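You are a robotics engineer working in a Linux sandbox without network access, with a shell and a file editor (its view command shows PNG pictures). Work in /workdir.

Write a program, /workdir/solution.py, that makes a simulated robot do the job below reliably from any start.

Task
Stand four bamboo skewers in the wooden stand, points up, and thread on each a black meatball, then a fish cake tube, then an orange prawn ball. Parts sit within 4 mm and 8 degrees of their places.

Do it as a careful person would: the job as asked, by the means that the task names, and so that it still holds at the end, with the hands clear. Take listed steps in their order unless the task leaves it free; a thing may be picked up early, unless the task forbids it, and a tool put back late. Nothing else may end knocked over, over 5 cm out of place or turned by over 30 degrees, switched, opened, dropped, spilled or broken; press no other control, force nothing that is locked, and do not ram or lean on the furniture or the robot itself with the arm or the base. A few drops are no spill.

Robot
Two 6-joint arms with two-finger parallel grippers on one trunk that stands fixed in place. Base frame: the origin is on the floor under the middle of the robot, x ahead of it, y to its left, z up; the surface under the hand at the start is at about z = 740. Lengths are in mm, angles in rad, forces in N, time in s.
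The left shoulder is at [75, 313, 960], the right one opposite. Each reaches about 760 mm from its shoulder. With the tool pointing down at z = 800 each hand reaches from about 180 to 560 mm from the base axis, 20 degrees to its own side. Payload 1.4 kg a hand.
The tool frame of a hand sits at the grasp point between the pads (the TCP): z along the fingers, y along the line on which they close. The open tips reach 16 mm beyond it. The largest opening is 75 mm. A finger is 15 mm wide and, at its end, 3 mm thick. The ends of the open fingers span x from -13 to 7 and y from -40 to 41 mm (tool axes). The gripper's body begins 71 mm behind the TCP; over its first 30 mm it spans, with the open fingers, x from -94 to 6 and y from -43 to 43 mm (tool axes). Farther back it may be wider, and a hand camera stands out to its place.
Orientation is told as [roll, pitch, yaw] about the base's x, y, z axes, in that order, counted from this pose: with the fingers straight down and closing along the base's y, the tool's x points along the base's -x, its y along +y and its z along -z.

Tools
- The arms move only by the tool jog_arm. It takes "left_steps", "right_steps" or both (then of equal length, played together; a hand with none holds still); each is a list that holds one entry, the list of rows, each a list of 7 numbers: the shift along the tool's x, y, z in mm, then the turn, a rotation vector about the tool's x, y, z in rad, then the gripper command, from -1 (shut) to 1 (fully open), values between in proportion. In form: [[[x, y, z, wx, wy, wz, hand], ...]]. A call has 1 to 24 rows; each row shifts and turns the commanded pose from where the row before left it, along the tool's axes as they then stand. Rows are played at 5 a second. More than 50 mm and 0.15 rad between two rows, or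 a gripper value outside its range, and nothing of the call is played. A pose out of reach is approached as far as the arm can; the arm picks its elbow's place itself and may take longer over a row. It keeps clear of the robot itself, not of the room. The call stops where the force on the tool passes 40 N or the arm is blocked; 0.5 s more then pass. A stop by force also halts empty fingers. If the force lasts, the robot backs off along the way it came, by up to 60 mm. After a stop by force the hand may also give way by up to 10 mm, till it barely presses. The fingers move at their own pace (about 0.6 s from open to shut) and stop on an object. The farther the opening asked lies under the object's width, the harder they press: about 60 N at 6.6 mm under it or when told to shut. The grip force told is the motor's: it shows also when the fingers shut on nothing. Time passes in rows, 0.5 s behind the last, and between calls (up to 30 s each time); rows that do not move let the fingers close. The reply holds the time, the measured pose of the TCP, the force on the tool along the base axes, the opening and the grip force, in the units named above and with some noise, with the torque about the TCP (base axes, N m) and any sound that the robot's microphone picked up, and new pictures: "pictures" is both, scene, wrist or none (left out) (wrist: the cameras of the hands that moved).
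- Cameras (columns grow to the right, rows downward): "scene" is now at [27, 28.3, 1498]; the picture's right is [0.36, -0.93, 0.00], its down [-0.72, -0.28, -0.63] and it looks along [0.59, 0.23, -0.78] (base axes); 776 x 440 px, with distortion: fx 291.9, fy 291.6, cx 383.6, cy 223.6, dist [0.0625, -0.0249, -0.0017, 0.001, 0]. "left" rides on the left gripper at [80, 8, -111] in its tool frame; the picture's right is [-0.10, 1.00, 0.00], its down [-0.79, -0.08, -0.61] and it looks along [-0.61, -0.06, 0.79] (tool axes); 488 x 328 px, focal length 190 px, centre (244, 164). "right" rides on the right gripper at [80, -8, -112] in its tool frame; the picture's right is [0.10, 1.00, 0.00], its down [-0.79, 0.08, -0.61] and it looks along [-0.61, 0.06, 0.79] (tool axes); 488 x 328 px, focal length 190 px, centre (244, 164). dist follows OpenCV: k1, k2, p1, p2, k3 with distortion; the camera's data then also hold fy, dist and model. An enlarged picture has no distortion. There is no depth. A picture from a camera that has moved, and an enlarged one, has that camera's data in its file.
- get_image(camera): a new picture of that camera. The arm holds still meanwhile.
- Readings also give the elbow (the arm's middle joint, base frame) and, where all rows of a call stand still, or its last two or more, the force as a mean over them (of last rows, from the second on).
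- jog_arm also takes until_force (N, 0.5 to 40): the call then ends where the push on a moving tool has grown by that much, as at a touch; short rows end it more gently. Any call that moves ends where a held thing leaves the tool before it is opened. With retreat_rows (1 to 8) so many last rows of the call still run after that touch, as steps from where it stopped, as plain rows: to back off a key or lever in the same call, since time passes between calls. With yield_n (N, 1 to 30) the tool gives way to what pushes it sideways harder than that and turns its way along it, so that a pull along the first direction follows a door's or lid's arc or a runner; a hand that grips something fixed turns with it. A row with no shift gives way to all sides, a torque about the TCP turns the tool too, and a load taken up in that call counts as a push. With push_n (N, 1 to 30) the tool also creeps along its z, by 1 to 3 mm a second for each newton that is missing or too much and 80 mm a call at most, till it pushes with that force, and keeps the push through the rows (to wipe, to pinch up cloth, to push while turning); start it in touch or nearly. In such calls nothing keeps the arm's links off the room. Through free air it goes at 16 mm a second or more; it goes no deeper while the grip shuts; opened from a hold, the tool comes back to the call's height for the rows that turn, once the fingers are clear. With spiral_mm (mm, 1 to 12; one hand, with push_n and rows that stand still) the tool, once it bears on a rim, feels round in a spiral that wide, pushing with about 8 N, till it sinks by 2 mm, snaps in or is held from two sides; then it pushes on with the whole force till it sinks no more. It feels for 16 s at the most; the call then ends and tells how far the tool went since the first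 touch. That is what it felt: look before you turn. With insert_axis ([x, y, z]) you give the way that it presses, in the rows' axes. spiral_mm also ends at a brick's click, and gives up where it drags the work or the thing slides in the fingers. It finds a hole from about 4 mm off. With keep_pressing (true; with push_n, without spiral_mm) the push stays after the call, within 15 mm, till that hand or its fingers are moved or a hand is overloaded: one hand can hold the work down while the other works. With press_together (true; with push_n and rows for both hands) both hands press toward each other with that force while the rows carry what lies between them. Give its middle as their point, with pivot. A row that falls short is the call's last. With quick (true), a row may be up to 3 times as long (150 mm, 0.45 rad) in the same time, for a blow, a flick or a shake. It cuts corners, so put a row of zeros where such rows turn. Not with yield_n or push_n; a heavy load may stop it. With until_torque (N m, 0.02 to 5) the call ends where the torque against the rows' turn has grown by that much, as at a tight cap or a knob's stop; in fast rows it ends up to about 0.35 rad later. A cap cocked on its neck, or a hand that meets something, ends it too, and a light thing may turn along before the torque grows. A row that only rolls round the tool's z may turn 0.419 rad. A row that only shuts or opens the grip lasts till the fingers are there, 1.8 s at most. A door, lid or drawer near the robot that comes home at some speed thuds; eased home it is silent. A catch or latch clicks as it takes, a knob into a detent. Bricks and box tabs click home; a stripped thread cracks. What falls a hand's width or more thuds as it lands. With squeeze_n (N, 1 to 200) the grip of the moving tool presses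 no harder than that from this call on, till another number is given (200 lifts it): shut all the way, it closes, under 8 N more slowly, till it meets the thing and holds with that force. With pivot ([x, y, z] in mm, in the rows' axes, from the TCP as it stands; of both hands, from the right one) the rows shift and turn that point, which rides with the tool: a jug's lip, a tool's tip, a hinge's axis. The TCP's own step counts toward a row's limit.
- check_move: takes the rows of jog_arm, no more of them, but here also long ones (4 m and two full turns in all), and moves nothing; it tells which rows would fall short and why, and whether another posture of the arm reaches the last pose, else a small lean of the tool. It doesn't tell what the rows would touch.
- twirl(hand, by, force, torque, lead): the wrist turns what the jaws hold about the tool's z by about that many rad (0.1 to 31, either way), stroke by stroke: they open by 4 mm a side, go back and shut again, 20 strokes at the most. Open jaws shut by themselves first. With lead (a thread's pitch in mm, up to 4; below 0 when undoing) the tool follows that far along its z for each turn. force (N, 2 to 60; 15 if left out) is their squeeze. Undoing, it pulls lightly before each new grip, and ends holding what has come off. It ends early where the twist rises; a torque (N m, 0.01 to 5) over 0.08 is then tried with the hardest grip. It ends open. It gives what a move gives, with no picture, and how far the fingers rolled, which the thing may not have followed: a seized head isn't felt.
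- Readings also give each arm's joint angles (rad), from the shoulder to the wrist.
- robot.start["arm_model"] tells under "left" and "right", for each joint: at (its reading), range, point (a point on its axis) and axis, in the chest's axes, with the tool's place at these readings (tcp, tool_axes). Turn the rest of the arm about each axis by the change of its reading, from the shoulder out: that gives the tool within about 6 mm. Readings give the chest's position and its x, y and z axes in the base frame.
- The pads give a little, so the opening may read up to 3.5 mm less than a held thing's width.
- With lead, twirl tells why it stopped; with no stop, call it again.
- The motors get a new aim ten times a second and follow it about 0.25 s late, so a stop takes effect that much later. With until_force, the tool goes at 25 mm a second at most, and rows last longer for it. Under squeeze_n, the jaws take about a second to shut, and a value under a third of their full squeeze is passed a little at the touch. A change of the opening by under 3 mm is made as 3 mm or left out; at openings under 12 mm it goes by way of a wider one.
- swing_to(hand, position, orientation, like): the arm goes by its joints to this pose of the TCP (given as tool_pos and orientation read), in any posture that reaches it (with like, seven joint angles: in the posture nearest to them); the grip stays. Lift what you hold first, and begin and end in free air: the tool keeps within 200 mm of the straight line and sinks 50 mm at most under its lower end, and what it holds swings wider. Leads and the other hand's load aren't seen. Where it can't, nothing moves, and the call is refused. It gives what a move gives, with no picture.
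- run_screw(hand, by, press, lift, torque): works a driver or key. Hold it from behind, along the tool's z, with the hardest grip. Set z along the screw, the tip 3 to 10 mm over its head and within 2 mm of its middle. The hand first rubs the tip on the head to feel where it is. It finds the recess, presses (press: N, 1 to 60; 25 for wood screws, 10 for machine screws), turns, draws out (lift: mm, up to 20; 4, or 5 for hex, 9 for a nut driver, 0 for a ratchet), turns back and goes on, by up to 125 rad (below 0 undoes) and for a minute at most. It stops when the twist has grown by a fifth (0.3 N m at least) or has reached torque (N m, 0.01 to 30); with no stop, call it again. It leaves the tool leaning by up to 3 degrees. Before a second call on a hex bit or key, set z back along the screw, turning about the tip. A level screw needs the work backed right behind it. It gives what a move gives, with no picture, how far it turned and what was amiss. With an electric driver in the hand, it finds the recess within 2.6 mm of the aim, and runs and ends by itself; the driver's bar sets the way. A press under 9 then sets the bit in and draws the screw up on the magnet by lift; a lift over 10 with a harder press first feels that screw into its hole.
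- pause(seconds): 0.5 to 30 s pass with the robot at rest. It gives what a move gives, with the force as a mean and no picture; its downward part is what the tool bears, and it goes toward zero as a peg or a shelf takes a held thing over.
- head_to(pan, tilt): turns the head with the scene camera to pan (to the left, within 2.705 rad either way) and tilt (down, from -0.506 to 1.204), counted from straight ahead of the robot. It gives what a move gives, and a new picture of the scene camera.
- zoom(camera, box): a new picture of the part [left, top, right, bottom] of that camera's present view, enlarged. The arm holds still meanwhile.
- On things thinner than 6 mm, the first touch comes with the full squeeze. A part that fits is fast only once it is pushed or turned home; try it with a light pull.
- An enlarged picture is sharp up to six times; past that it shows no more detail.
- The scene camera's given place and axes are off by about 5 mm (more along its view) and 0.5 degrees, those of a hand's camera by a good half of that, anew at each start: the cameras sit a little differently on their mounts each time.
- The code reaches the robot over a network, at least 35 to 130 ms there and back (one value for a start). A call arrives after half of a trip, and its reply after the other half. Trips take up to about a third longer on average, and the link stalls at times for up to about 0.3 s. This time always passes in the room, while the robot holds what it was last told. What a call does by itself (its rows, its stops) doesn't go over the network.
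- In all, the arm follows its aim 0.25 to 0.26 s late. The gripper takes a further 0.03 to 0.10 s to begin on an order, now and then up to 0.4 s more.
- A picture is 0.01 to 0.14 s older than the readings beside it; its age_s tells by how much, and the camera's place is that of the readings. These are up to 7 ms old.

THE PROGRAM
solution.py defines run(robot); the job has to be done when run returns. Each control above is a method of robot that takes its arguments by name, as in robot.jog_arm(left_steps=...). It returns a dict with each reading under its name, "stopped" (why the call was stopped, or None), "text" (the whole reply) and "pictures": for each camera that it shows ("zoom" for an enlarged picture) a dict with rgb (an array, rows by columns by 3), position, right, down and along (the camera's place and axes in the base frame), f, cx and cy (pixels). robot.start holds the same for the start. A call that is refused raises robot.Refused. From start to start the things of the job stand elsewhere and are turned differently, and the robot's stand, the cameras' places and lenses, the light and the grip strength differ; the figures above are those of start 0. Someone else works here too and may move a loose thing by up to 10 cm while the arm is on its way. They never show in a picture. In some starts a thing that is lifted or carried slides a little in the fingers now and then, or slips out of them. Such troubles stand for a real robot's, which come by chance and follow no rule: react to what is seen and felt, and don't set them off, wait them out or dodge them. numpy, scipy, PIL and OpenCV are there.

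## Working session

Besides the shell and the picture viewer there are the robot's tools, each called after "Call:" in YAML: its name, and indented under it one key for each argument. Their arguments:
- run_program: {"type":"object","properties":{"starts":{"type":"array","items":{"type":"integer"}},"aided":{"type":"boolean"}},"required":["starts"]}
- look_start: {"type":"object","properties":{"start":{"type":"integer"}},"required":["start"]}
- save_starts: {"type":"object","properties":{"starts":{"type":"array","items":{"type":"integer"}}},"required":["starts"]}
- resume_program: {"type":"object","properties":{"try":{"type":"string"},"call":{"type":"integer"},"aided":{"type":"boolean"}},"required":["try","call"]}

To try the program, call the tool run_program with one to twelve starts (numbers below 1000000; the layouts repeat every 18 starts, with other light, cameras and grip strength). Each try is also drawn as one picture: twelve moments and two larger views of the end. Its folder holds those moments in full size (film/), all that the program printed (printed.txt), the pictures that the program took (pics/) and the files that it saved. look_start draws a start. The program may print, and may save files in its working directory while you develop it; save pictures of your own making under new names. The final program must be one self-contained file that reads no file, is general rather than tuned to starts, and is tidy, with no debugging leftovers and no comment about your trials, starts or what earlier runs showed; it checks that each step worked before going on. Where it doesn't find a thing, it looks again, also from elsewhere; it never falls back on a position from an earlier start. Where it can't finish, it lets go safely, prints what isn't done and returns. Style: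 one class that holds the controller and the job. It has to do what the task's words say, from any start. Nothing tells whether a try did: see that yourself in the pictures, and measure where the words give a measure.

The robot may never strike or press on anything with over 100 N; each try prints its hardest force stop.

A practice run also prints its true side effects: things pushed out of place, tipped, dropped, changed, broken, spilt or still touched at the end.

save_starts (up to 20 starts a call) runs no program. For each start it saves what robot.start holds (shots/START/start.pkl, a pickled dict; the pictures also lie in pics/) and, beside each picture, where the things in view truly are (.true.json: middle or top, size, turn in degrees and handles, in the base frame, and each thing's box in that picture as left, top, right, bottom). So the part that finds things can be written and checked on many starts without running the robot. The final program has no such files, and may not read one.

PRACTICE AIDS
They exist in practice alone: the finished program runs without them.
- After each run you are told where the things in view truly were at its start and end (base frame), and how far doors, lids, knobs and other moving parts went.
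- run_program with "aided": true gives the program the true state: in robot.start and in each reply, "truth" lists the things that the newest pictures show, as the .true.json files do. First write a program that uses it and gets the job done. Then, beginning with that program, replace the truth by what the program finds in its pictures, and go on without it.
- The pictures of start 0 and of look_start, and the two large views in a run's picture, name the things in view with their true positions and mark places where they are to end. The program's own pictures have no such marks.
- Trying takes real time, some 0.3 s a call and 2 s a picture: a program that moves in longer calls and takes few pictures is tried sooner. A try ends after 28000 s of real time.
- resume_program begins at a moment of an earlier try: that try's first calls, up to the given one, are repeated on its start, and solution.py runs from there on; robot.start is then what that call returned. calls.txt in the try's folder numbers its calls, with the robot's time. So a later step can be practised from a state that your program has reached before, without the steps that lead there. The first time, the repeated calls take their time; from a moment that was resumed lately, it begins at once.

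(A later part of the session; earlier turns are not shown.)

```bash
cd /workdir && md5sum solution.py && ls runs | tail -15 && ls runs/053_start121 | head && cat runs/053_start121/printed.txt && wc -l src/*.py
```

```text
6de8e3735b572038b5c5fec1c844e04e  solution.py
051_start107
051_start108
051_start109
052_start110
052_start111
052_start112
052_start113
052_start114
052_start115
053_start116
053_start117
053_start118
053_start119
053_start120
053_start121
calls.txt
film
film.png
pics
printed.txt
solution.py
Looking again, as the fish cake tube is no longer where it was seen.
Looking again, as the prawn ball doesn't show in its seat.
Looking again, as the fish cake tube doesn't show in its seat.
Looking again, as no further fish cake tube was found.
Looking again, as the skewer is no longer where it was seen.
Looking again, as the skewer is no longer where it was seen.
Looking again, as the skewer is no longer where it was seen.
Looking again, as the fish cake tube is no longer where it was seen.
Looking again, as the skewer is no longer where it was seen.
Looking again, as the skewer is no longer where it was seen.
Looking again, as the prawn ball doesn't show in the left hand.
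Looking again, as the fish cake tube is no longer where it was seen.
Looking again, as the fish cake tube is no longer where it was seen.
Looking again, as the fish cake tube is no longer where it was seen.
Not done: 1 fish cake tube(s) to thread, 3 prawn ball(s) to thread, the last check.
    63 src/00_head.py
    59 src/01_const.py
   271 src/10_geom.py
   285 src/20_arm.py
   157 src/25_plan.py
   270 src/30_see.py
    92 src/40_things.py
   145 src/45_survey.py
   128 src/50_ready.py
   367 src/60_handle.py
   154 src/70_job.py
  1991 total
```

```bash
cd /workdir && cat src/00_head.py src/01_const.py src/70_job.py
```

```text
"""Stand four skewers in the wooden stand and thread a meatball, a tube and a prawn ball on each.

Lengths are in mm and angles in rad; poses are 4 x 4 matrices in the base frame.
The arm's readings are several degrees off, so every hand picture is matched to the edges of
the stand, holder and board, and a Kalman filter learns each arm's errors from the matches.
"""
from contextlib import suppress
from functools import partial
from itertools import product
from types import SimpleNamespace as Record

import cv2
import numpy as np
from scipy.linalg import block_diag
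from scipy.ndimage import map_coordinates, maximum_filter1d
from scipy.spatial.distance import cdist
from scipy.spatial.transform import Rotation

DEG = np.pi / 180
UP = np.array([0.0, 0.0, 1.0])
TOOL_DOWN = np.diag([-1.0, 1.0, -1.0])
JOINTS = [0, 1, 3, 4, 5, 6]

# The kit. Boxes are (low corner, high corner) about their own middle, with z over the floor.
COUNT = 4
TABLE_Z = 740.0
BOARD_Z = 750.0
STAND = np.array([[-44.9, -115.0, 751.9], [44.9, 115.0, 787.5]])
LABEL = np.array([[-37.15, -50.25, 788.15], [-18.85, 50.25, 788.15]])
HOLDER = np.array([[-14.0, -79.8, 750.3], [14.0, 79.8, 785.7]])
BOARD = np.array([[-159.0, -359.0, TABLE_Z], [158.6, 359.0, 749.7]])
BOARD_FROM_HOLDER = np.array([-110.0, 240.2, 0.0])
STAND_SLOTS = (75.0, 25.0, -25.0, -75.0)
HOLDER_SLOTS = (-59.8, -19.8, 20.2, 60.2)
CARD = np.array([[180.0, -260.0, TABLE_Z], [300.0, 260.0, 1080.0]])

# A skewer, along its z from the foot: a flat paddle that is wide along y, then the round shaft.
# Round bodies are rows of (radius, z); hues are the ranges of what the function hues gives.
# The fingers come at a thing with its opening; at the width clear they don't yet touch a piece of food.
HOLDER_FLOOR = 760.0
STAND_FLOOR = 762.0
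PADDLE = np.array([[-2.0, -5.5, 0.0], [2.0, 5.5, 50.0]])
TIP = np.array([0.0, 0.0, 148.0])
SKEWER = Record(name="skewer", body=[(2, 50), (2, 140), (0.6, 148)], opening=16.0,
                hues=[(-0.01, 0.16), (0.08, 0.45)])

# The food in the order of threading; its hole runs along z. It is let go of at one height on the
# skewer (release) and slides to another (seat).
# tint holds the ranges of the median hues and of the median brightness against the surroundings.
FOOD_OPENING = 39.0
BALL = [(13.25 * np.sin(a), 13.25 * np.cos(a)) for a in np.linspace(20, 160, 15) * DEG]
MEATBALL = Record(name="meatball", body=BALL, radius=13.25, half=12.5, seat=62.0, release=89.5,
                  opening=FOOD_OPENING, clear=27.5,
                  hues=[(-0.06, 0.06), (-0.08, 0.08)], tint=[(-0.05, 0.06), (-0.06, 0.07), (0.0, 0.55)])
TUBE = Record(name="fish cake tube", body=[(9.3, 13), (10.8, 11), (10.8, -11), (9.3, -13)],
              radius=10.8, half=13.0, seat=87.5, release=89.5, opening=FOOD_OPENING, clear=22.6,
              hues=[(-0.02, 0.3), (0.02, 0.4)], tint=[(0.02, 0.13), (0.035, 0.16), (0.35, 1.5)])
PRAWN = Record(name="prawn ball", body=BALL, radius=13.25, half=12.5, seat=113.0, release=114.5,
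               opening=FOOD_OPENING, clear=28.2,
               hues=[(0.1, 0.45), (0.12, 0.7)], tint=[(0.15, 0.4), (0.18, 0.6), (0.25, 1.5)])
FOOD = (MEATBALL, TUBE, PRAWN)
TUBE_BORE = 5.0
HOLE_PLAY = 1.3

# The arms.
FULL_OPENING = 75.0
FULL_SQUEEZE = 200.0
SKEWER_SQUEEZE = 15.0
LEAST_STROKE = 3.0
LEAST_TOUCH = 0.25
LEAST_HOLD = 0.4
TRUNK = np.array([[-300.0, -420.0, 0.0], [178.0, 420.0, 865.0]])
CLEARANCES = (16.0, 14.0, 10.0, 6.0)
ARMS_APART = 35.0
STRAIGHT_ELBOW = 0.24
BENT_ELBOW = 0.6
WRIST = np.array([-45.0, 0.0, -185.0])
WRIST_REACH = 600.0
JOINT_LAG = np.array([0.007, 0.021, 0.013, 0.014, 0.007, 0.009])
LINK_WEIGHTS = np.array([13.7, 9.8, 4.4, 3.9, 6.9])
SLACK = np.array([0.14, 0.05, 0.02, 0.02, 0.1, 0.07]) * DEG
PLAY_WIDTH = 0.003

# An arm's errors, six of each: joint offsets, sag per N m, gear slack, the shoulder's pose,
# what is left at the present place, and the camera's mount.
LOCAL = slice(24, 30)
ERROR_MEAN = np.r_[np.zeros(12), -SLACK, np.zeros(18)]
ERROR_SPREAD = np.r_[np.array([1.2, 1.2, 1.2, 2.2, 2.5, 4.0]) * DEG,
                     np.array([0.01, 0.08, 0.1, 0.4, 1.2, 0.3]) * DEG,
                     np.full(6, 0.04 * DEG),
                     8, 8, 8, np.array([0.7, 1.3, 0.7]) * DEG,
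                     0.45, 0.45, 0.4, np.full(3, 0.08 * DEG),
                     3, 3, 3, np.full(3, 0.35 * DEG)]

# The hand in its tool frame. A finger is told by rows of z, front x, back x and thickness.
FINGER = np.array([[15.5, -6, 5, 2.4], [-12, -31, 6, 6.5], [-32, -50, 7, 14.5], [-43, -62, 7.5, 19],
                   [-52, -90, 8, 23], [-66, -94, 8, 24]])
FINGERTIP = np.array([4.3, 1.6, 14.9])
GRASP = np.array([-1.0, 0.0, 7.5])

# Seeing: how far cameras and skewers may be from their given poses, and the grids that are searched.
SCENE_SPREAD = np.r_[5, 5, 8, np.full(3, 0.5 * DEG)]
MOUNT_SPREAD = np.r_[4, 4, 4, np.full(3, 0.3 * DEG)]
LEAN_PIVOT = np.array([0.0, 0.0, 12.0])
LEAN_SPREAD = np.diag([0.6, 0.6, 0.8, 2 * DEG, 2 * DEG, 1 * DEG])
PROFILE_STEP = 0.1
MAP_STEP = 2.0
TABLE_MAP = ((-400, 190), (-640, 640))
DIRECTIONS = np.array([[np.sqrt(1 - z * z) * np.cos(2.39996 * k), np.sqrt(1 - z * z) * np.sin(2.39996 * k), z]
                       for k, z in enumerate((np.arange(3000) + 0.5) / 3000)])

# The job. A calibration pose is a swing and a tilt (degrees), a distance from the stand's middle and a height.
CALIBRATION_POSES = ((0, 15, 110, 960), (0, 40, 130, 900), (-20, 25, 90, 900), (25, 30, 90, 890),
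                     (0, 48, 70, 880), (0, 10, 100, 870))
THREADING_TILTS = np.arange(15, 61, 5) * DEG
ALL_TILTS = np.arange(-30, 56, 5) * DEG
SKEWER_GRIP = np.array([0.0, 0.0, 88.0])
GRIP_TOLERANCES = ((2.0, 1.0, 2.0), (3.0, 1.3, 3.3))
MOST_LEAN = 1.0 * DEG
MOST_OFFSET = 3.5
MOST_STEPS = 110
MOST_TROUBLES = 14

    # ------------------------------------------------------------------ the job

    def deliver(self, arm):
        """Bring what an arm holds to its place."""
        if arm.load.kind is SKEWER:
            self.stand_skewer(arm, self.free_slots())
            return
        skewers = [skewer for skewer in self.standing()
                   if skewer.slot == arm.bound_for and len(self.food_on(skewer)) == FOOD.index(arm.load.kind)]
        if not skewers or not self.thread(arm, skewers[0]):
            self.set_down(arm)
            self.survey()

    def move_aside(self, parts):
        """Pick up the first of these parts that can be gripped, to set it down elsewhere. Returns whether one could."""
        for part in parts:
            plan = self.plan_moving(part)
            if plan.score > 0:
                self.fetch_food(plan, None)
                return True
        return False

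    def awkward_food(self):
        """The parts that couldn't be threaded from where they lie once the skewers stand."""
        scores = self.threading_scores(self.skewers_to_be())
        return (part for part in self.loose_food() if part.sure and self.plan_threading(part, scores).score < 0.8)

    def fetch_next_food(self, skewer):
        kind = FOOD[len(self.food_on(skewer))]
        parts = [part for part in self.loose_food() if part.kind is kind]
        parts = [part for part in parts if part.sure] or parts
        if not parts:
            raise RuntimeError(f"no further {kind.name} was found")
        threading_scores = self.threading_scores([skewer], kind)
        plan = max((self.plan_threading(part, threading_scores) for part in parts), key=lambda plan: plan.score)
        if plan.score > 0:
            self.fetch_food(plan, skewer)
            return
        gaps = cdist([other.pose[:3, 3] for other in self.loose_food()], [part.pose[:3, 3] for part in parts]).min(1)
        if not self.move_aside([self.loose_food()[k] for k in np.argsort(gaps) if gaps[k] < 120]):
            raise RuntimeError(f"no further {kind.name} is within reach")

    def inspect(self):
        """Look at the full stand with all three cameras: every part must be in its seat."""
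        middle, views = carry(self.stand, 845 * UP), []
        for arm in (self.busy, self.other(self.busy)):
            self.watch(arm)
        for arm in self.arms:
            self.look(arm)
            views.append(self.look_closely(arm, middle, 140))
        views.append(self.scene_view(middle, 160))
        for skewer in self.standing():
            self.measure_skewer(skewer, views, self.slots()[skewer.slot])
        for part in self.parts:
            if part.skewer is not None and not self.is_seated(part, views):
                raise RuntimeError(f"a {part.kind.name} doesn't show in its seat")

    def misfit(self, skewer):
        """A skewer's lean, or how far a part on it is from its place, as a share of what is allowed."""
        slot = self.slots()[skewer.slot]
        offsets = [part.pose[:3, 3] - carry(slot, part.kind.seat * UP) for part in self.food_on(skewer)]
        return max(angle_between(skewer.pose[:3, 2], UP) / MOST_LEAN, *np.linalg.norm(offsets, axis=1) / MOST_OFFSET)

    def do_next_step(self):
        """Do the next step of the job. Returns whether there was one."""
        holding = [arm for arm in self.arms if arm.load is not None]
        waiting = sorted(self.standing(), key=lambda skewer: (len(self.food_on(skewer)), skewer.slot))
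        if not (self.left.calibrated and self.right.calibrated):
            self.calibrate(self.right if self.left.calibrated else self.left)
        elif holding:
            self.deliver(holding[0])
        elif self.free_slots():
            if waiting or not self.move_aside(self.awkward_food()):
                self.fetch_skewer()
        elif len(self.food_on(waiting[0])) < len(FOOD):
            self.fetch_next_food(waiting[0])
        else:
            self.inspect()
            worst = max(waiting, key=self.misfit)
            if self.misfit(worst) <= 1:
                return False
            self.straighten(worst)
        return True

    def recover(self):
        """Back out of a step that failed. A load that is gone is forgotten; food in doubt will be set down."""
        if self.busy.aim is not None:
            self.busy.shunned.append(self.busy.aim)
        for arm in self.arms:
            if arm.adrift:
                self.travel(self.other(arm), self.other(arm).aside)
            self.draw_back(arm)
            if arm.load is not None and not self.feels_load(arm):
                arm.bound_for = None
                try:
                    self.check_load(arm)
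                except RuntimeError:
                    self.forget_load(arm)

    def put_away(self, arm):
        """Empty a hand: food goes on a free spot and a skewer back into the holder."""
        if arm.load is not None and arm.load.kind is SKEWER:
            self.stand_skewer(arm, self.free_holder_slots())
        elif arm.load is not None:
            self.set_down(arm)

    def lower_and_let_go(self, arm):
        """If a hand still holds something, lower that straight down to the table, or until it touches, and open."""
        if arm.load is not None:
            balls = self.placed_spheres(arm.load)
            height = np.min(balls[:, 2] - balls[:, 3] - self.floor_under(balls[:, :3]))
            start = arm.command
            self.play_rows(arm, [shifted(start, -max(height - 10, 0) * UP)], until_force=15)
            self.let_go(arm)
            self.play_rows(arm, [start])

    def finish(self, done):
        """Empty the hands, move them clear, and tell what isn't done."""
        steps = [self.recover]
        for empty in (self.put_away, self.lower_and_let_go):
            steps += [partial(empty, self.left), partial(empty, self.right), self.park]
        for step in steps:
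            try:
                step()
            except self.troubles as trouble:
                print(f"While finishing: {trouble}.")
        if done:
            print("All four skewers stand in the stand, each with a meatball, a tube and a prawn ball.")
            return
        threaded = [part.kind for part in self.parts if part.skewer is not None]
        left = [(COUNT - len(self.standing()), "skewer(s) to stand")]
        left += [(COUNT - sum(kind is other for other in threaded), f"{kind.name}(s) to thread") for kind in FOOD]
        print("Not done:", "".join(f"{count} {what}, " for count, what in left if count) + "the last check.")

    def run(self):
        done, troubles = False, 0
        for _ in range(MOST_STEPS):
            try:
                if not self.surveyed:
                    self.recover()
                    self.survey()
                    self.surveyed = True
                done = not self.do_next_step()
            except self.troubles as trouble:
                print(f"Looking again, as {trouble}.")
                troubles, self.surveyed = troubles + 1, False
            if done or troubles == MOST_TROUBLES:
                break
        self.finish(done)


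def run(robot):
    SkewerJob(robot).run()
```

```bash
cd /workdir && cat src/45_survey.py
```

```text
    def hole_axis(self, part):
        """The axis of a ball's hole that best suits the pictures of it, and how plainly the hole shows."""
        score = np.zeros(len(DIRECTIONS))
        for view in part.views:
            facing = DIRECTIONS @ unit(view.pose[:3, 3] - view.middle)
            darkness = self.hole_darkness(view, view.middle, DIRECTIONS * np.sign(facing)[:, None])
            score += np.clip((np.abs(facing) - 0.35) / 0.2, 0, 1) * (darkness - 0.2) - 0.02 * facing ** 2
        best = np.argmax(score - 0.005 * DIRECTIONS[:, 2])
        return DIRECTIONS[best], score[best]

    @staticmethod
    def hole_darkness(view, centre, axes):
        """How much darker it is in the mouth of a hole with each of these axes than to both sides of it."""
        sight = unit(view.pose[:3, 3] - centre)
        light = blurred(view.rgb[..., :2].mean(-1), 0.9 * view.f / np.linalg.norm(view.pose[:3, 3] - centre)) + 8
        across = unit(np.cross(axes, sight))
        inward = np.cross(across, axes)
        around = [sample(light, project(view, centre + 10.5 * axes + 7.5 * side)) for side in (across, inward, -across)]
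        return 1 - sample(light, project(view, centre + 9.5 * axes)) / np.min(around, 0)

    # ------------------------------------------------------------------ what is on the table

    def floor_under(self, points):
        """The height of the table, the board, the holder or the stand under points."""
        height = np.full(np.shape(points)[:-1], TABLE_Z)
        for box, place in ((BOARD, self.board), (HOLDER, self.holder), (STAND, self.stand)):
            over = np.all(np.abs(carry(inverse(place), points)[..., :2]) < box[1, :2] + 3, -1)
            height = np.where(over, box[1, 2], height)
        return height

    def from_above(self, view, z):
        """A grid of points over the table at a height, their colours in a view, and which of them it shows."""
        grid = np.stack(np.meshgrid(*(np.arange(*span, MAP_STEP) for span in TABLE_MAP), z, indexing="ij"), -1)[:, :, 0]
        points = carry(self.board, grid.reshape(-1, 3)).reshape(grid.shape)
        pixels = project(view, points)
        return points, sample(blurred(view.rgb / view.white, 0.7), pixels), in_picture(view, pixels, 6)

    def behind_fixtures(self, view, points, margin=0.0):
        grown = np.array([[-margin], [margin]])
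        return np.any([hidden_by_box(box + grown, place, view.pose[:3, 3], points)
                       for box, place in ((STAND, self.stand), (HOLDER, self.holder), (CARD, self.board))], 0)

    def find_clutter(self, view):
        """Take each large coloured patch that is not part of the kit for a heap to keep clear of."""
        points, colours, _ = self.from_above(view, TABLE_Z)
        coloured = (np.abs(hues(colours)).max(0) > 0.2) & ~self.behind_fixtures(view, points, 8)
        patches = cv2.morphologyEx(coloured.astype(np.uint8), cv2.MORPH_CLOSE, np.ones((5, 5)))
        depth = cv2.distanceTransform(patches, cv2.DIST_L2, 5) * MAP_STEP
        labels = cv2.connectedComponents(patches)[1]
        heap = np.isin(labels, labels[depth > 30]) & (depth > 4)
        heap[np.any(np.indices(heap.shape) % 8, 0)] = False
        radius = np.minimum(depth[heap], 100)
        self.clutter = spheres(points[heap] + np.outer(0.5 * radius + 5, UP), radius + 10)

    def blobs(self, view):
        """Places, the likeliest first, where a view shows an unknown patch of a part's size that is no shadow."""
        eye, found = view.pose[:3, 3], []
        known = spheres([part.pose[:3, 3] for part in self.parts], 16)
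        for floor in (BOARD_Z, STAND[1, 2]):
            points, colours, shown = self.from_above(view, floor + 8)
            under = self.floor_under(points)
            shown &= (np.abs(under - floor) < 12) & ~self.behind_fixtures(view, points, 5)
            on_stand = carry(inverse(self.stand), at_height(view, project(view, points), LABEL[0, 2]))
            shown &= box_distance(LABEL, on_stand) > 3
            shown[shown] = ~hidden_by_spheres(known, eye, points[shown])
            if not shown.any():
                continue
            colours[~shown] = np.median(colours[shown & (under == under[shown].max())], 0)
            change = np.log((colours + 10) / (cv2.medianBlur(np.clip(colours, 0, 255).astype(np.uint8), 35) + 10.0))
            grey = change.mean(-1)
            tinted = np.linalg.norm(change - grey[..., None], axis=-1)
            unlike = shown * np.minimum(np.maximum(grey, 0) + 2.5 * np.maximum(-grey - 0.45, 0) + 5 * tinted, 1)
            score = blurred(unlike, 6 / MAP_STEP) - blurred(unlike, 16 / MAP_STEP)
            peaks = shown & (score > 0.06) & (score == cv2.dilate(score, np.ones((9, 9))))
            middles = at_height(view, project(view, points[peaks]), under[peaks, None] + 8) + 4.5 * UP
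            free = ~hidden_by_spheres(self.clutter - [0, 0, 0, 10], eye, middles)
            found += zip(score[peaks][free], middles[free])
        return [middle for _, middle in sorted(found, key=lambda blob: -blob[0])]

    def examine(self, view, middle, kinds):
        """The piece of food of one of these kinds that a close view shows near a point, or None.

        It is not taken as sure if it lies on the stand, or where a hand has reached for one in vain.
        """
        level = [turn(UP * yaw)[:, 0] for yaw in np.arange(6) * np.pi / 6]
        best, most = None, 0.0
        for kind, axis in [(kind, axis) for kind in kinds for axis in [UP] + level * (kind is TUBE)]:
            part = Record(kind=kind, skewer=None, views=[], pose=pose(middle, turn_onto(UP, axis)))
            for doubt in (5, 1):
                pixel, height = project(view, part.pose[:3, 3]), kind.half if axis is UP else kind.radius
                floor = self.floor_under(at_height(view, pixel, max(middle[2], BOARD_Z + height)))
                part.pose[:3, 3] = at_height(view, pixel, floor + height)
                spread = np.diag([doubt, doubt, 0.3, 0, 0, 0.2 * (axis is not UP)])
                part.pose, share = self.fit_thing(part, [view], spread)
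            centre, least = part.pose[:3, 3], 0.55 if kind is TUBE and axis is UP else 0.72
            if share < least or self.covered(view, centre[None])[0] or not self.has_tint(view, part):
                continue
            facing = part.pose[:3, 2] @ unit(view.pose[:3, 3] - centre)
            if kind is TUBE and abs(facing) > 0.6:
                end = part.pose[:3, 2] * np.sign(facing)
                share += 0.2 if self.hole_darkness(view, centre + end, end[None])[0] > 0.35 else -1
            if share > most:
                best, most = part, share
        if best is not None:
            self.orient(best, view)
            centre = best.pose[:3, 3]
            best.sure = centre[2] < STAND[1, 2] and all(np.linalg.norm(centre - place) > 12 for place in self.doubted)
        return best

    def has_tint(self, view, part):
        """Whether what shows inside a part's outline has the part's colour."""
        centre = part.pose[:3, 3]
        inside = centre + 8 * (DIRECTIONS[::20] * [1, 1, 0]) @ turn_onto(UP, unit(view.pose[:3, 3] - centre)).T
        inside = inside[~self.covered(view, inside, part) & in_picture(view, project(view, inside))]
        if len(inside) < 15:
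            return False
        colours = sample(blurred(view.rgb / view.white, 1.5), project(view, inside))
        tint = *np.median(hues(colours), 1), np.median(colours) / np.percentile(view.rgb, 80)
        return all(low < value < high for value, (low, high) in zip(tint, part.kind.tint))

    def orient(self, part, view):
        """Set a ball's axis by its hole, with one more view. One that leans only a little stands on its flat end."""
        if part.kind is not TUBE:
            part.views.append(Record(**vars(view), middle=part.pose[:3, 3]))
            axis = self.hole_axis(part)[0]
            part.pose = pose(part.pose[:3, 3], turn_onto(UP, UP if angle_between(axis, UP) < 18 * DEG else axis))

    def missing_food(self):
        return [kind for kind in FOOD if sum(part.kind is kind and part.sure for part in self.parts) < COUNT]

    def find_food(self, wide, close_view):
        """Add the loose food that a wide view shows, until every piece is known."""
        views = []
        for shift in (0, 8, -8):
            for middle in self.blobs(wide)[:20] if self.missing_food() else []:
                middle = middle + shift * unit((middle - wide.pose[:3, 3]) * [1, 1, 0])
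                if not self.missing_food() or self.covered(wide, middle[None])[0]:
                    continue
                view = next((view for view in views if in_picture(view, project(view, middle), 55)), None)
                if view is None:
                    view = close_view(middle, 160)
                    views.append(view)
                part = self.examine(view, middle, self.missing_food())
                self.parts += [part] * (part is not None)
```

```bash
cd /workdir && cat src/50_ready.py && cat src/40_things.py
```

```text
    def slots(self):
        return [self.stand @ pose([0, y, STAND_FLOOR]) for y in STAND_SLOTS]

    def free_slots(self):
        """Numbers and poses of the stand's slots that have no skewer."""
        taken = [skewer.slot for skewer in self.standing()]
        return [(index, slot) for index, slot in enumerate(self.slots()) if index not in taken]

    def free_holder_slots(self):
        """The same for the holder, whose slots have no number."""
        slots = [self.holder @ pose([0, y, HOLDER_FLOOR]) for y in HOLDER_SLOTS]
        return [(None, slot) for slot in slots
                if all(np.linalg.norm(slot[:3, 3] - thing.pose[:3, 3]) > 10 for thing in self.things())]

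    def standing(self):
        return [skewer for skewer in self.skewers if skewer.slot is not None]

    def food_on(self, skewer):
        return [part for part in self.parts if part.skewer is skewer]

    def loose_food(self):
        return [part for part in self.parts if part.skewer is None]

    def measure_skewer(self, skewer, views, slot):
        """Find how a skewer leans in a slot, and move its food along. Returns whether the views show it."""
        before, skewer.pose = skewer.pose, slot
        place, share = self.fit_thing(skewer, views, LEAN_SPREAD, LEAN_PIVOT)
        skewer.pose = place if share > 0.45 else before
        for part in self.food_on(skewer):
            part.pose = skewer.pose @ pose(part.kind.seat * UP)
        return share > 0.45

    def is_seated(self, part, views):
        """Whether the views show a part in its seat on its skewer."""
        part.pose = part.skewer.pose @ pose(part.kind.seat * UP)
        part.pose, share = self.fit_thing(part, views, np.diag([1.5, 1.5, 1.2, 0, 0, 0]))
        return bool(share > 0.4) and any(self.has_tint(view, part) for view in views)

    def find_skewers(self, close_view):
        """Add the skewers that stand in the stand, with their food, and those in the holder."""
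        view = close_view(carry(self.stand, 835 * UP), 160)
        for skewer in self.standing():
            self.find_threaded_food(skewer, view)
        for index, slot in self.free_slots():
            skewer = Record(kind=SKEWER, pose=slot, slot=index)
            self.find_threaded_food(skewer, view)
            if self.measure_skewer(skewer, [view], slot) or self.food_on(skewer):
                self.skewers.append(skewer)
        if len(self.skewers) < COUNT:
            view = close_view(carry(self.holder, 835 * UP), 160)
            for index, slot in self.free_holder_slots():
                skewer = Record(kind=SKEWER, pose=slot, slot=index)
                if len(self.skewers) < COUNT and self.measure_skewer(skewer, [view], slot):
                    self.skewers.append(skewer)

    def find_threaded_food(self, skewer, view):
        for kind in self.missing_food()[::-1]:
            part = Record(kind=kind, skewer=skewer, views=[], sure=True)
            if all(other.kind is not kind for other in self.food_on(skewer)) and self.is_seated(part, [view]):
                self.parts.append(part)

    def survey(self):
        """Move the arms aside and find anew all but what they hold; what is missing, with their cameras too."""
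        self.park()
        self.find_fixtures()
        loads = [arm.load for arm in self.arms if arm.load is not None]
        self.skewers = [thing for thing in loads if thing.kind is SKEWER]
        self.parts = [thing for thing in loads if thing.kind is not SKEWER]
        for arm in self.arms:
            arm.watch = self.facing_stand(-55 * DEG * arm.side, 45 * DEG, 265, 985)
        wide = self.scene_view(carry(self.board, [-50, 0, BOARD_Z]), 600)
        self.find_clutter(wide)
        self.find_skewers(self.scene_view)
        self.find_food(wide, self.scene_view)
        for go_to, arm in product((self.watch, self.overlook), self.arms):
            if (self.missing_food() or len(self.skewers) < COUNT) and arm.calibrated and arm.load is None:
                go_to(arm)
                self.find_skewers(partial(self.look_closely, arm))
                self.find_food(arm.whole, partial(self.look_closely, arm))
        self.parts = [part for part in self.parts if part.sure or part.kind in self.missing_food()]

    # ------------------------------------------------------------------ getting ready

    def facing_stand(self, heading, tilt, distance, height):
        return pose(carry(self.stand, height * UP) - distance * turn(UP * heading)[:, 0], tool_axes(heading, tilt))

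    def is_at(self, arm, target, within=20):
        return pose_gap(self.tool(arm), target) < within

    def park(self):
        for arm in (self.busy, self.other(self.busy)):
            if not self.is_at(arm, arm.aside):
                self.travel(arm, arm.aside)

    def watch(self, arm):
        """Bring an arm to where its camera sees the stand from the side."""
        if self.is_at(arm, arm.watch):
            return
        self.travel(arm, arm.watch)
        self.set_opening(arm, FULL_OPENING)
        if not self.look(arm):
            raise RuntimeError(f"the {arm.name} camera doesn't find the stand where it was")

    def overlook(self, arm):
        """Bring an arm to somewhere over its half of the table, and look."""
        place = self.random.normal(carry(self.board, [-250, 210 * arm.side, 970]), [10, 30, 10])
        self.travel(arm, pose(place, TOOL_DOWN))
        self.look(arm)

    def calibrate(self, arm):
        """Learn an arm's errors, and where its fingers are, from several views of the stand."""
        self.park()
        self.busy = arm
        self.set_opening(arm, FULL_OPENING)
        ahead, matches = bearing(self.stand[:3, 3] - arm.points[0]), 0
        for swing, tilt, distance, height in self.random.normal(CALIBRATION_POSES, (3, 2, 5, 0)):
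            over_skewers = 70 * bool(self.standing())
            target = self.facing_stand(ahead + swing * arm.side * DEG, tilt * DEG, distance, height + over_skewers)
            if self.rate(arm, [target], FULL_OPENING, self.things()) > 0:
                self.travel(arm, shifted(target, max(960 - height, 0) * UP * (matches == 0)))
                matches += self.look(arm)
                between_pads = project(with_pose(arm.whole, arm.mount), np.zeros(3))
                arm.finger_views.append(self.enlarge(arm.name, arm.whole, between_pads, 80))
        tool_fix = self.find_fingertips(arm, arm.finger_views) if matches >= 3 else None
        if tool_fix is None:
            raise RuntimeError(f"the {arm.name} hand couldn't be located in its pictures")
        arm.tool_fix, arm.calibrated, arm.finger_views = tool_fix, True, []

    # ------------------------------------------------------------------ skewers and food in pictures

    def outline(self, view, thing, place):
        """The points of a thing's outline that a view shows if it is at that place, and outward vectors."""
        eye = view.pose[:3, 3]
        pieces = [carry(place, revolved(thing.kind.body))]
        if thing.kind is SKEWER:
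            pieces.append(carry(place, corners(PADDLE)))
        for arm in self.arms:
            if arm.load is thing and thing.kind is not SKEWER:
                side = self.tool(arm)[:3, 1]
                squash = np.clip(1 - (arm.width + 0.5) / (2 * thing.kind.radius), 0, 0.3)
                pieces[0] = pieces[0] - squash * np.outer((pieces[0] - place[:3, 3]) @ side, side)
        rims = [silhouette(piece, eye, 1.5) for piece in pieces]
        facing = place[:3, 2] @ unit(eye - place[:3, 3])
        if thing.kind is TUBE and abs(facing) > 0.5:
            points, outward = silhouette(carry(place, revolved([(TUBE_BORE, np.sign(facing) * TUBE.half)])), eye, 1.0)
            rims.append((points, -outward))
        points, outward = (np.vstack(column) for column in zip(*rims))
        seen = in_picture(view, project(view, points), 4) & ~self.covered(view, points + 0.5 * outward, thing)
        for box, where in ((STAND, self.stand), (HOLDER, self.holder)):
            seen &= ~hidden_by_box(box + [[0], [1]], where, eye, points)
        return points[seen], outward[seen]

    @staticmethod
    def edge_profiles(kind, offsets, view, points, outward):
        """How much it looks like the rim of this kind of thing, at offsets (mm) outward of the points."""
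        pixel = np.linalg.norm(points - view.pose[:3, 3], axis=1).mean() / view.f
        image = blurred(view.rgb / view.white, 1.0)
        half = max(0.2, 1.2 * pixel)

        def colours(shift):
            return sample(image, project(view, points[:, None] + outward[:, None] * (offsets + shift)[:, None]))

        inner, outer = colours(-half), colours(half)
        change = (outer - inner) / ((outer + inner).mean(-1, keepdims=True) + 40)
        grey = change.mean(-1, keepdims=True)
        strength = np.linalg.norm(np.concatenate([grey, 2 * (change - grey)], -1), axis=-1)
        if kind is MEATBALL:
            strength = strength * np.where(grey[..., 0] > 0, 1, 0.3)
        elif kind is TUBE:
            strength = strength + 4 * np.clip(change[..., 2] - change[..., 0], 0, 0.02)
        return strength * likeness(colours(-half - 0.5), kind)

    def search_outline(self, profiles, slope, reach):
        """The parameters (in standard deviations) that lay most outline points on a rim."""
        best, radius = np.zeros(slope.shape[1]), 1.3
        while True:
            width = max(radius * np.linalg.norm(slope, axis=1).mean() / 5, 0.15)
            wide = maximum_filter1d(profiles / (profiles + 0.06), 2 * int(width / PROFILE_STEP) + 1, axis=1)
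            tries = best + radius * self.random.normal(size=(2000, len(best))) * self.random.uniform(0.3, 1, (2000, 1))
            index = np.clip((tries @ slope.T + reach) / PROFILE_STEP + 0.5, 0, wide.shape[1] - 1).astype(int)
            score = wide[np.arange(len(slope)), index].mean(1) - 0.006 * np.sum(tries ** 2, 1)
            best, radius = tries[np.argsort(-score)[:5]].mean(0), 0.45 * radius
            if width <= 0.15:
                return best

    def fit_thing(self, thing, views, spread, pivot=(0, 0, 0)):
        """Fit a thing's outline in the views; returns its pose and the share of the outline that matched.

        The columns of spread are the likely shifts and turns about the pivot, a point of the thing.
        """
        about = thing.pose @ pose(pivot)
        z = np.zeros(spread.shape[1])
        for stage in range(3):
            place = nudged(about, spread @ z) @ pose(np.negative(pivot))
            outlines = [(view, *self.outline(view, thing, place)) for view in views]
            outlines = [outline for outline in outlines if len(outline[1]) >= 6]
            if not outlines:
                return thing.pose, 0.0
            points, outward = (np.vstack([outline[k] for outline in outlines]) for k in (1, 2))
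            slope = np.c_[outward, np.cross(points - carry(place, pivot), outward)] @ spread
            reach = 1.0 + (3 * np.linalg.norm(slope, axis=1).max() if stage == 0 else 0)
            offsets = np.arange(-reach, reach, PROFILE_STEP)
            profiles = np.vstack([self.edge_profiles(thing.kind, offsets, *outline) for outline in outlines])
            if stage == 0:
                z = self.search_outline(profiles, slope, reach)
                continue
            found, height = peak(profiles, offsets, 0.4)
            good = height > 0.02
            owner = np.concatenate([np.full(len(outline[1]), k) for k, outline in enumerate(outlines)])
            growth = np.eye(len(outlines))[owner] * (0.1 if thing.kind is SKEWER else 0.4)
            rows, aim = np.c_[slope, growth][good], (found + slope @ z)[good]
            x = np.r_[z, np.zeros(len(outlines))]
            for _ in range(5):
                weight = 1 / (1 + ((rows @ x - aim) / 0.3) ** 2) / 0.7 ** 2
                x = np.linalg.solve(rows.T @ (rows * weight[:, None]) + np.eye(len(x)), rows.T @ (weight * aim))
            z = x[:len(z)]
        pixel = np.array([np.linalg.norm(view.pose[:3, 3] - place[:3, 3]) / view.f for view, _, _ in outlines])
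        share = np.sum(np.abs(rows @ x - aim) < 0.3 + 0.8 * pixel[owner[good]]) / len(points)
        return nudged(about, spread @ z) @ pose(np.negative(pivot)), share
```

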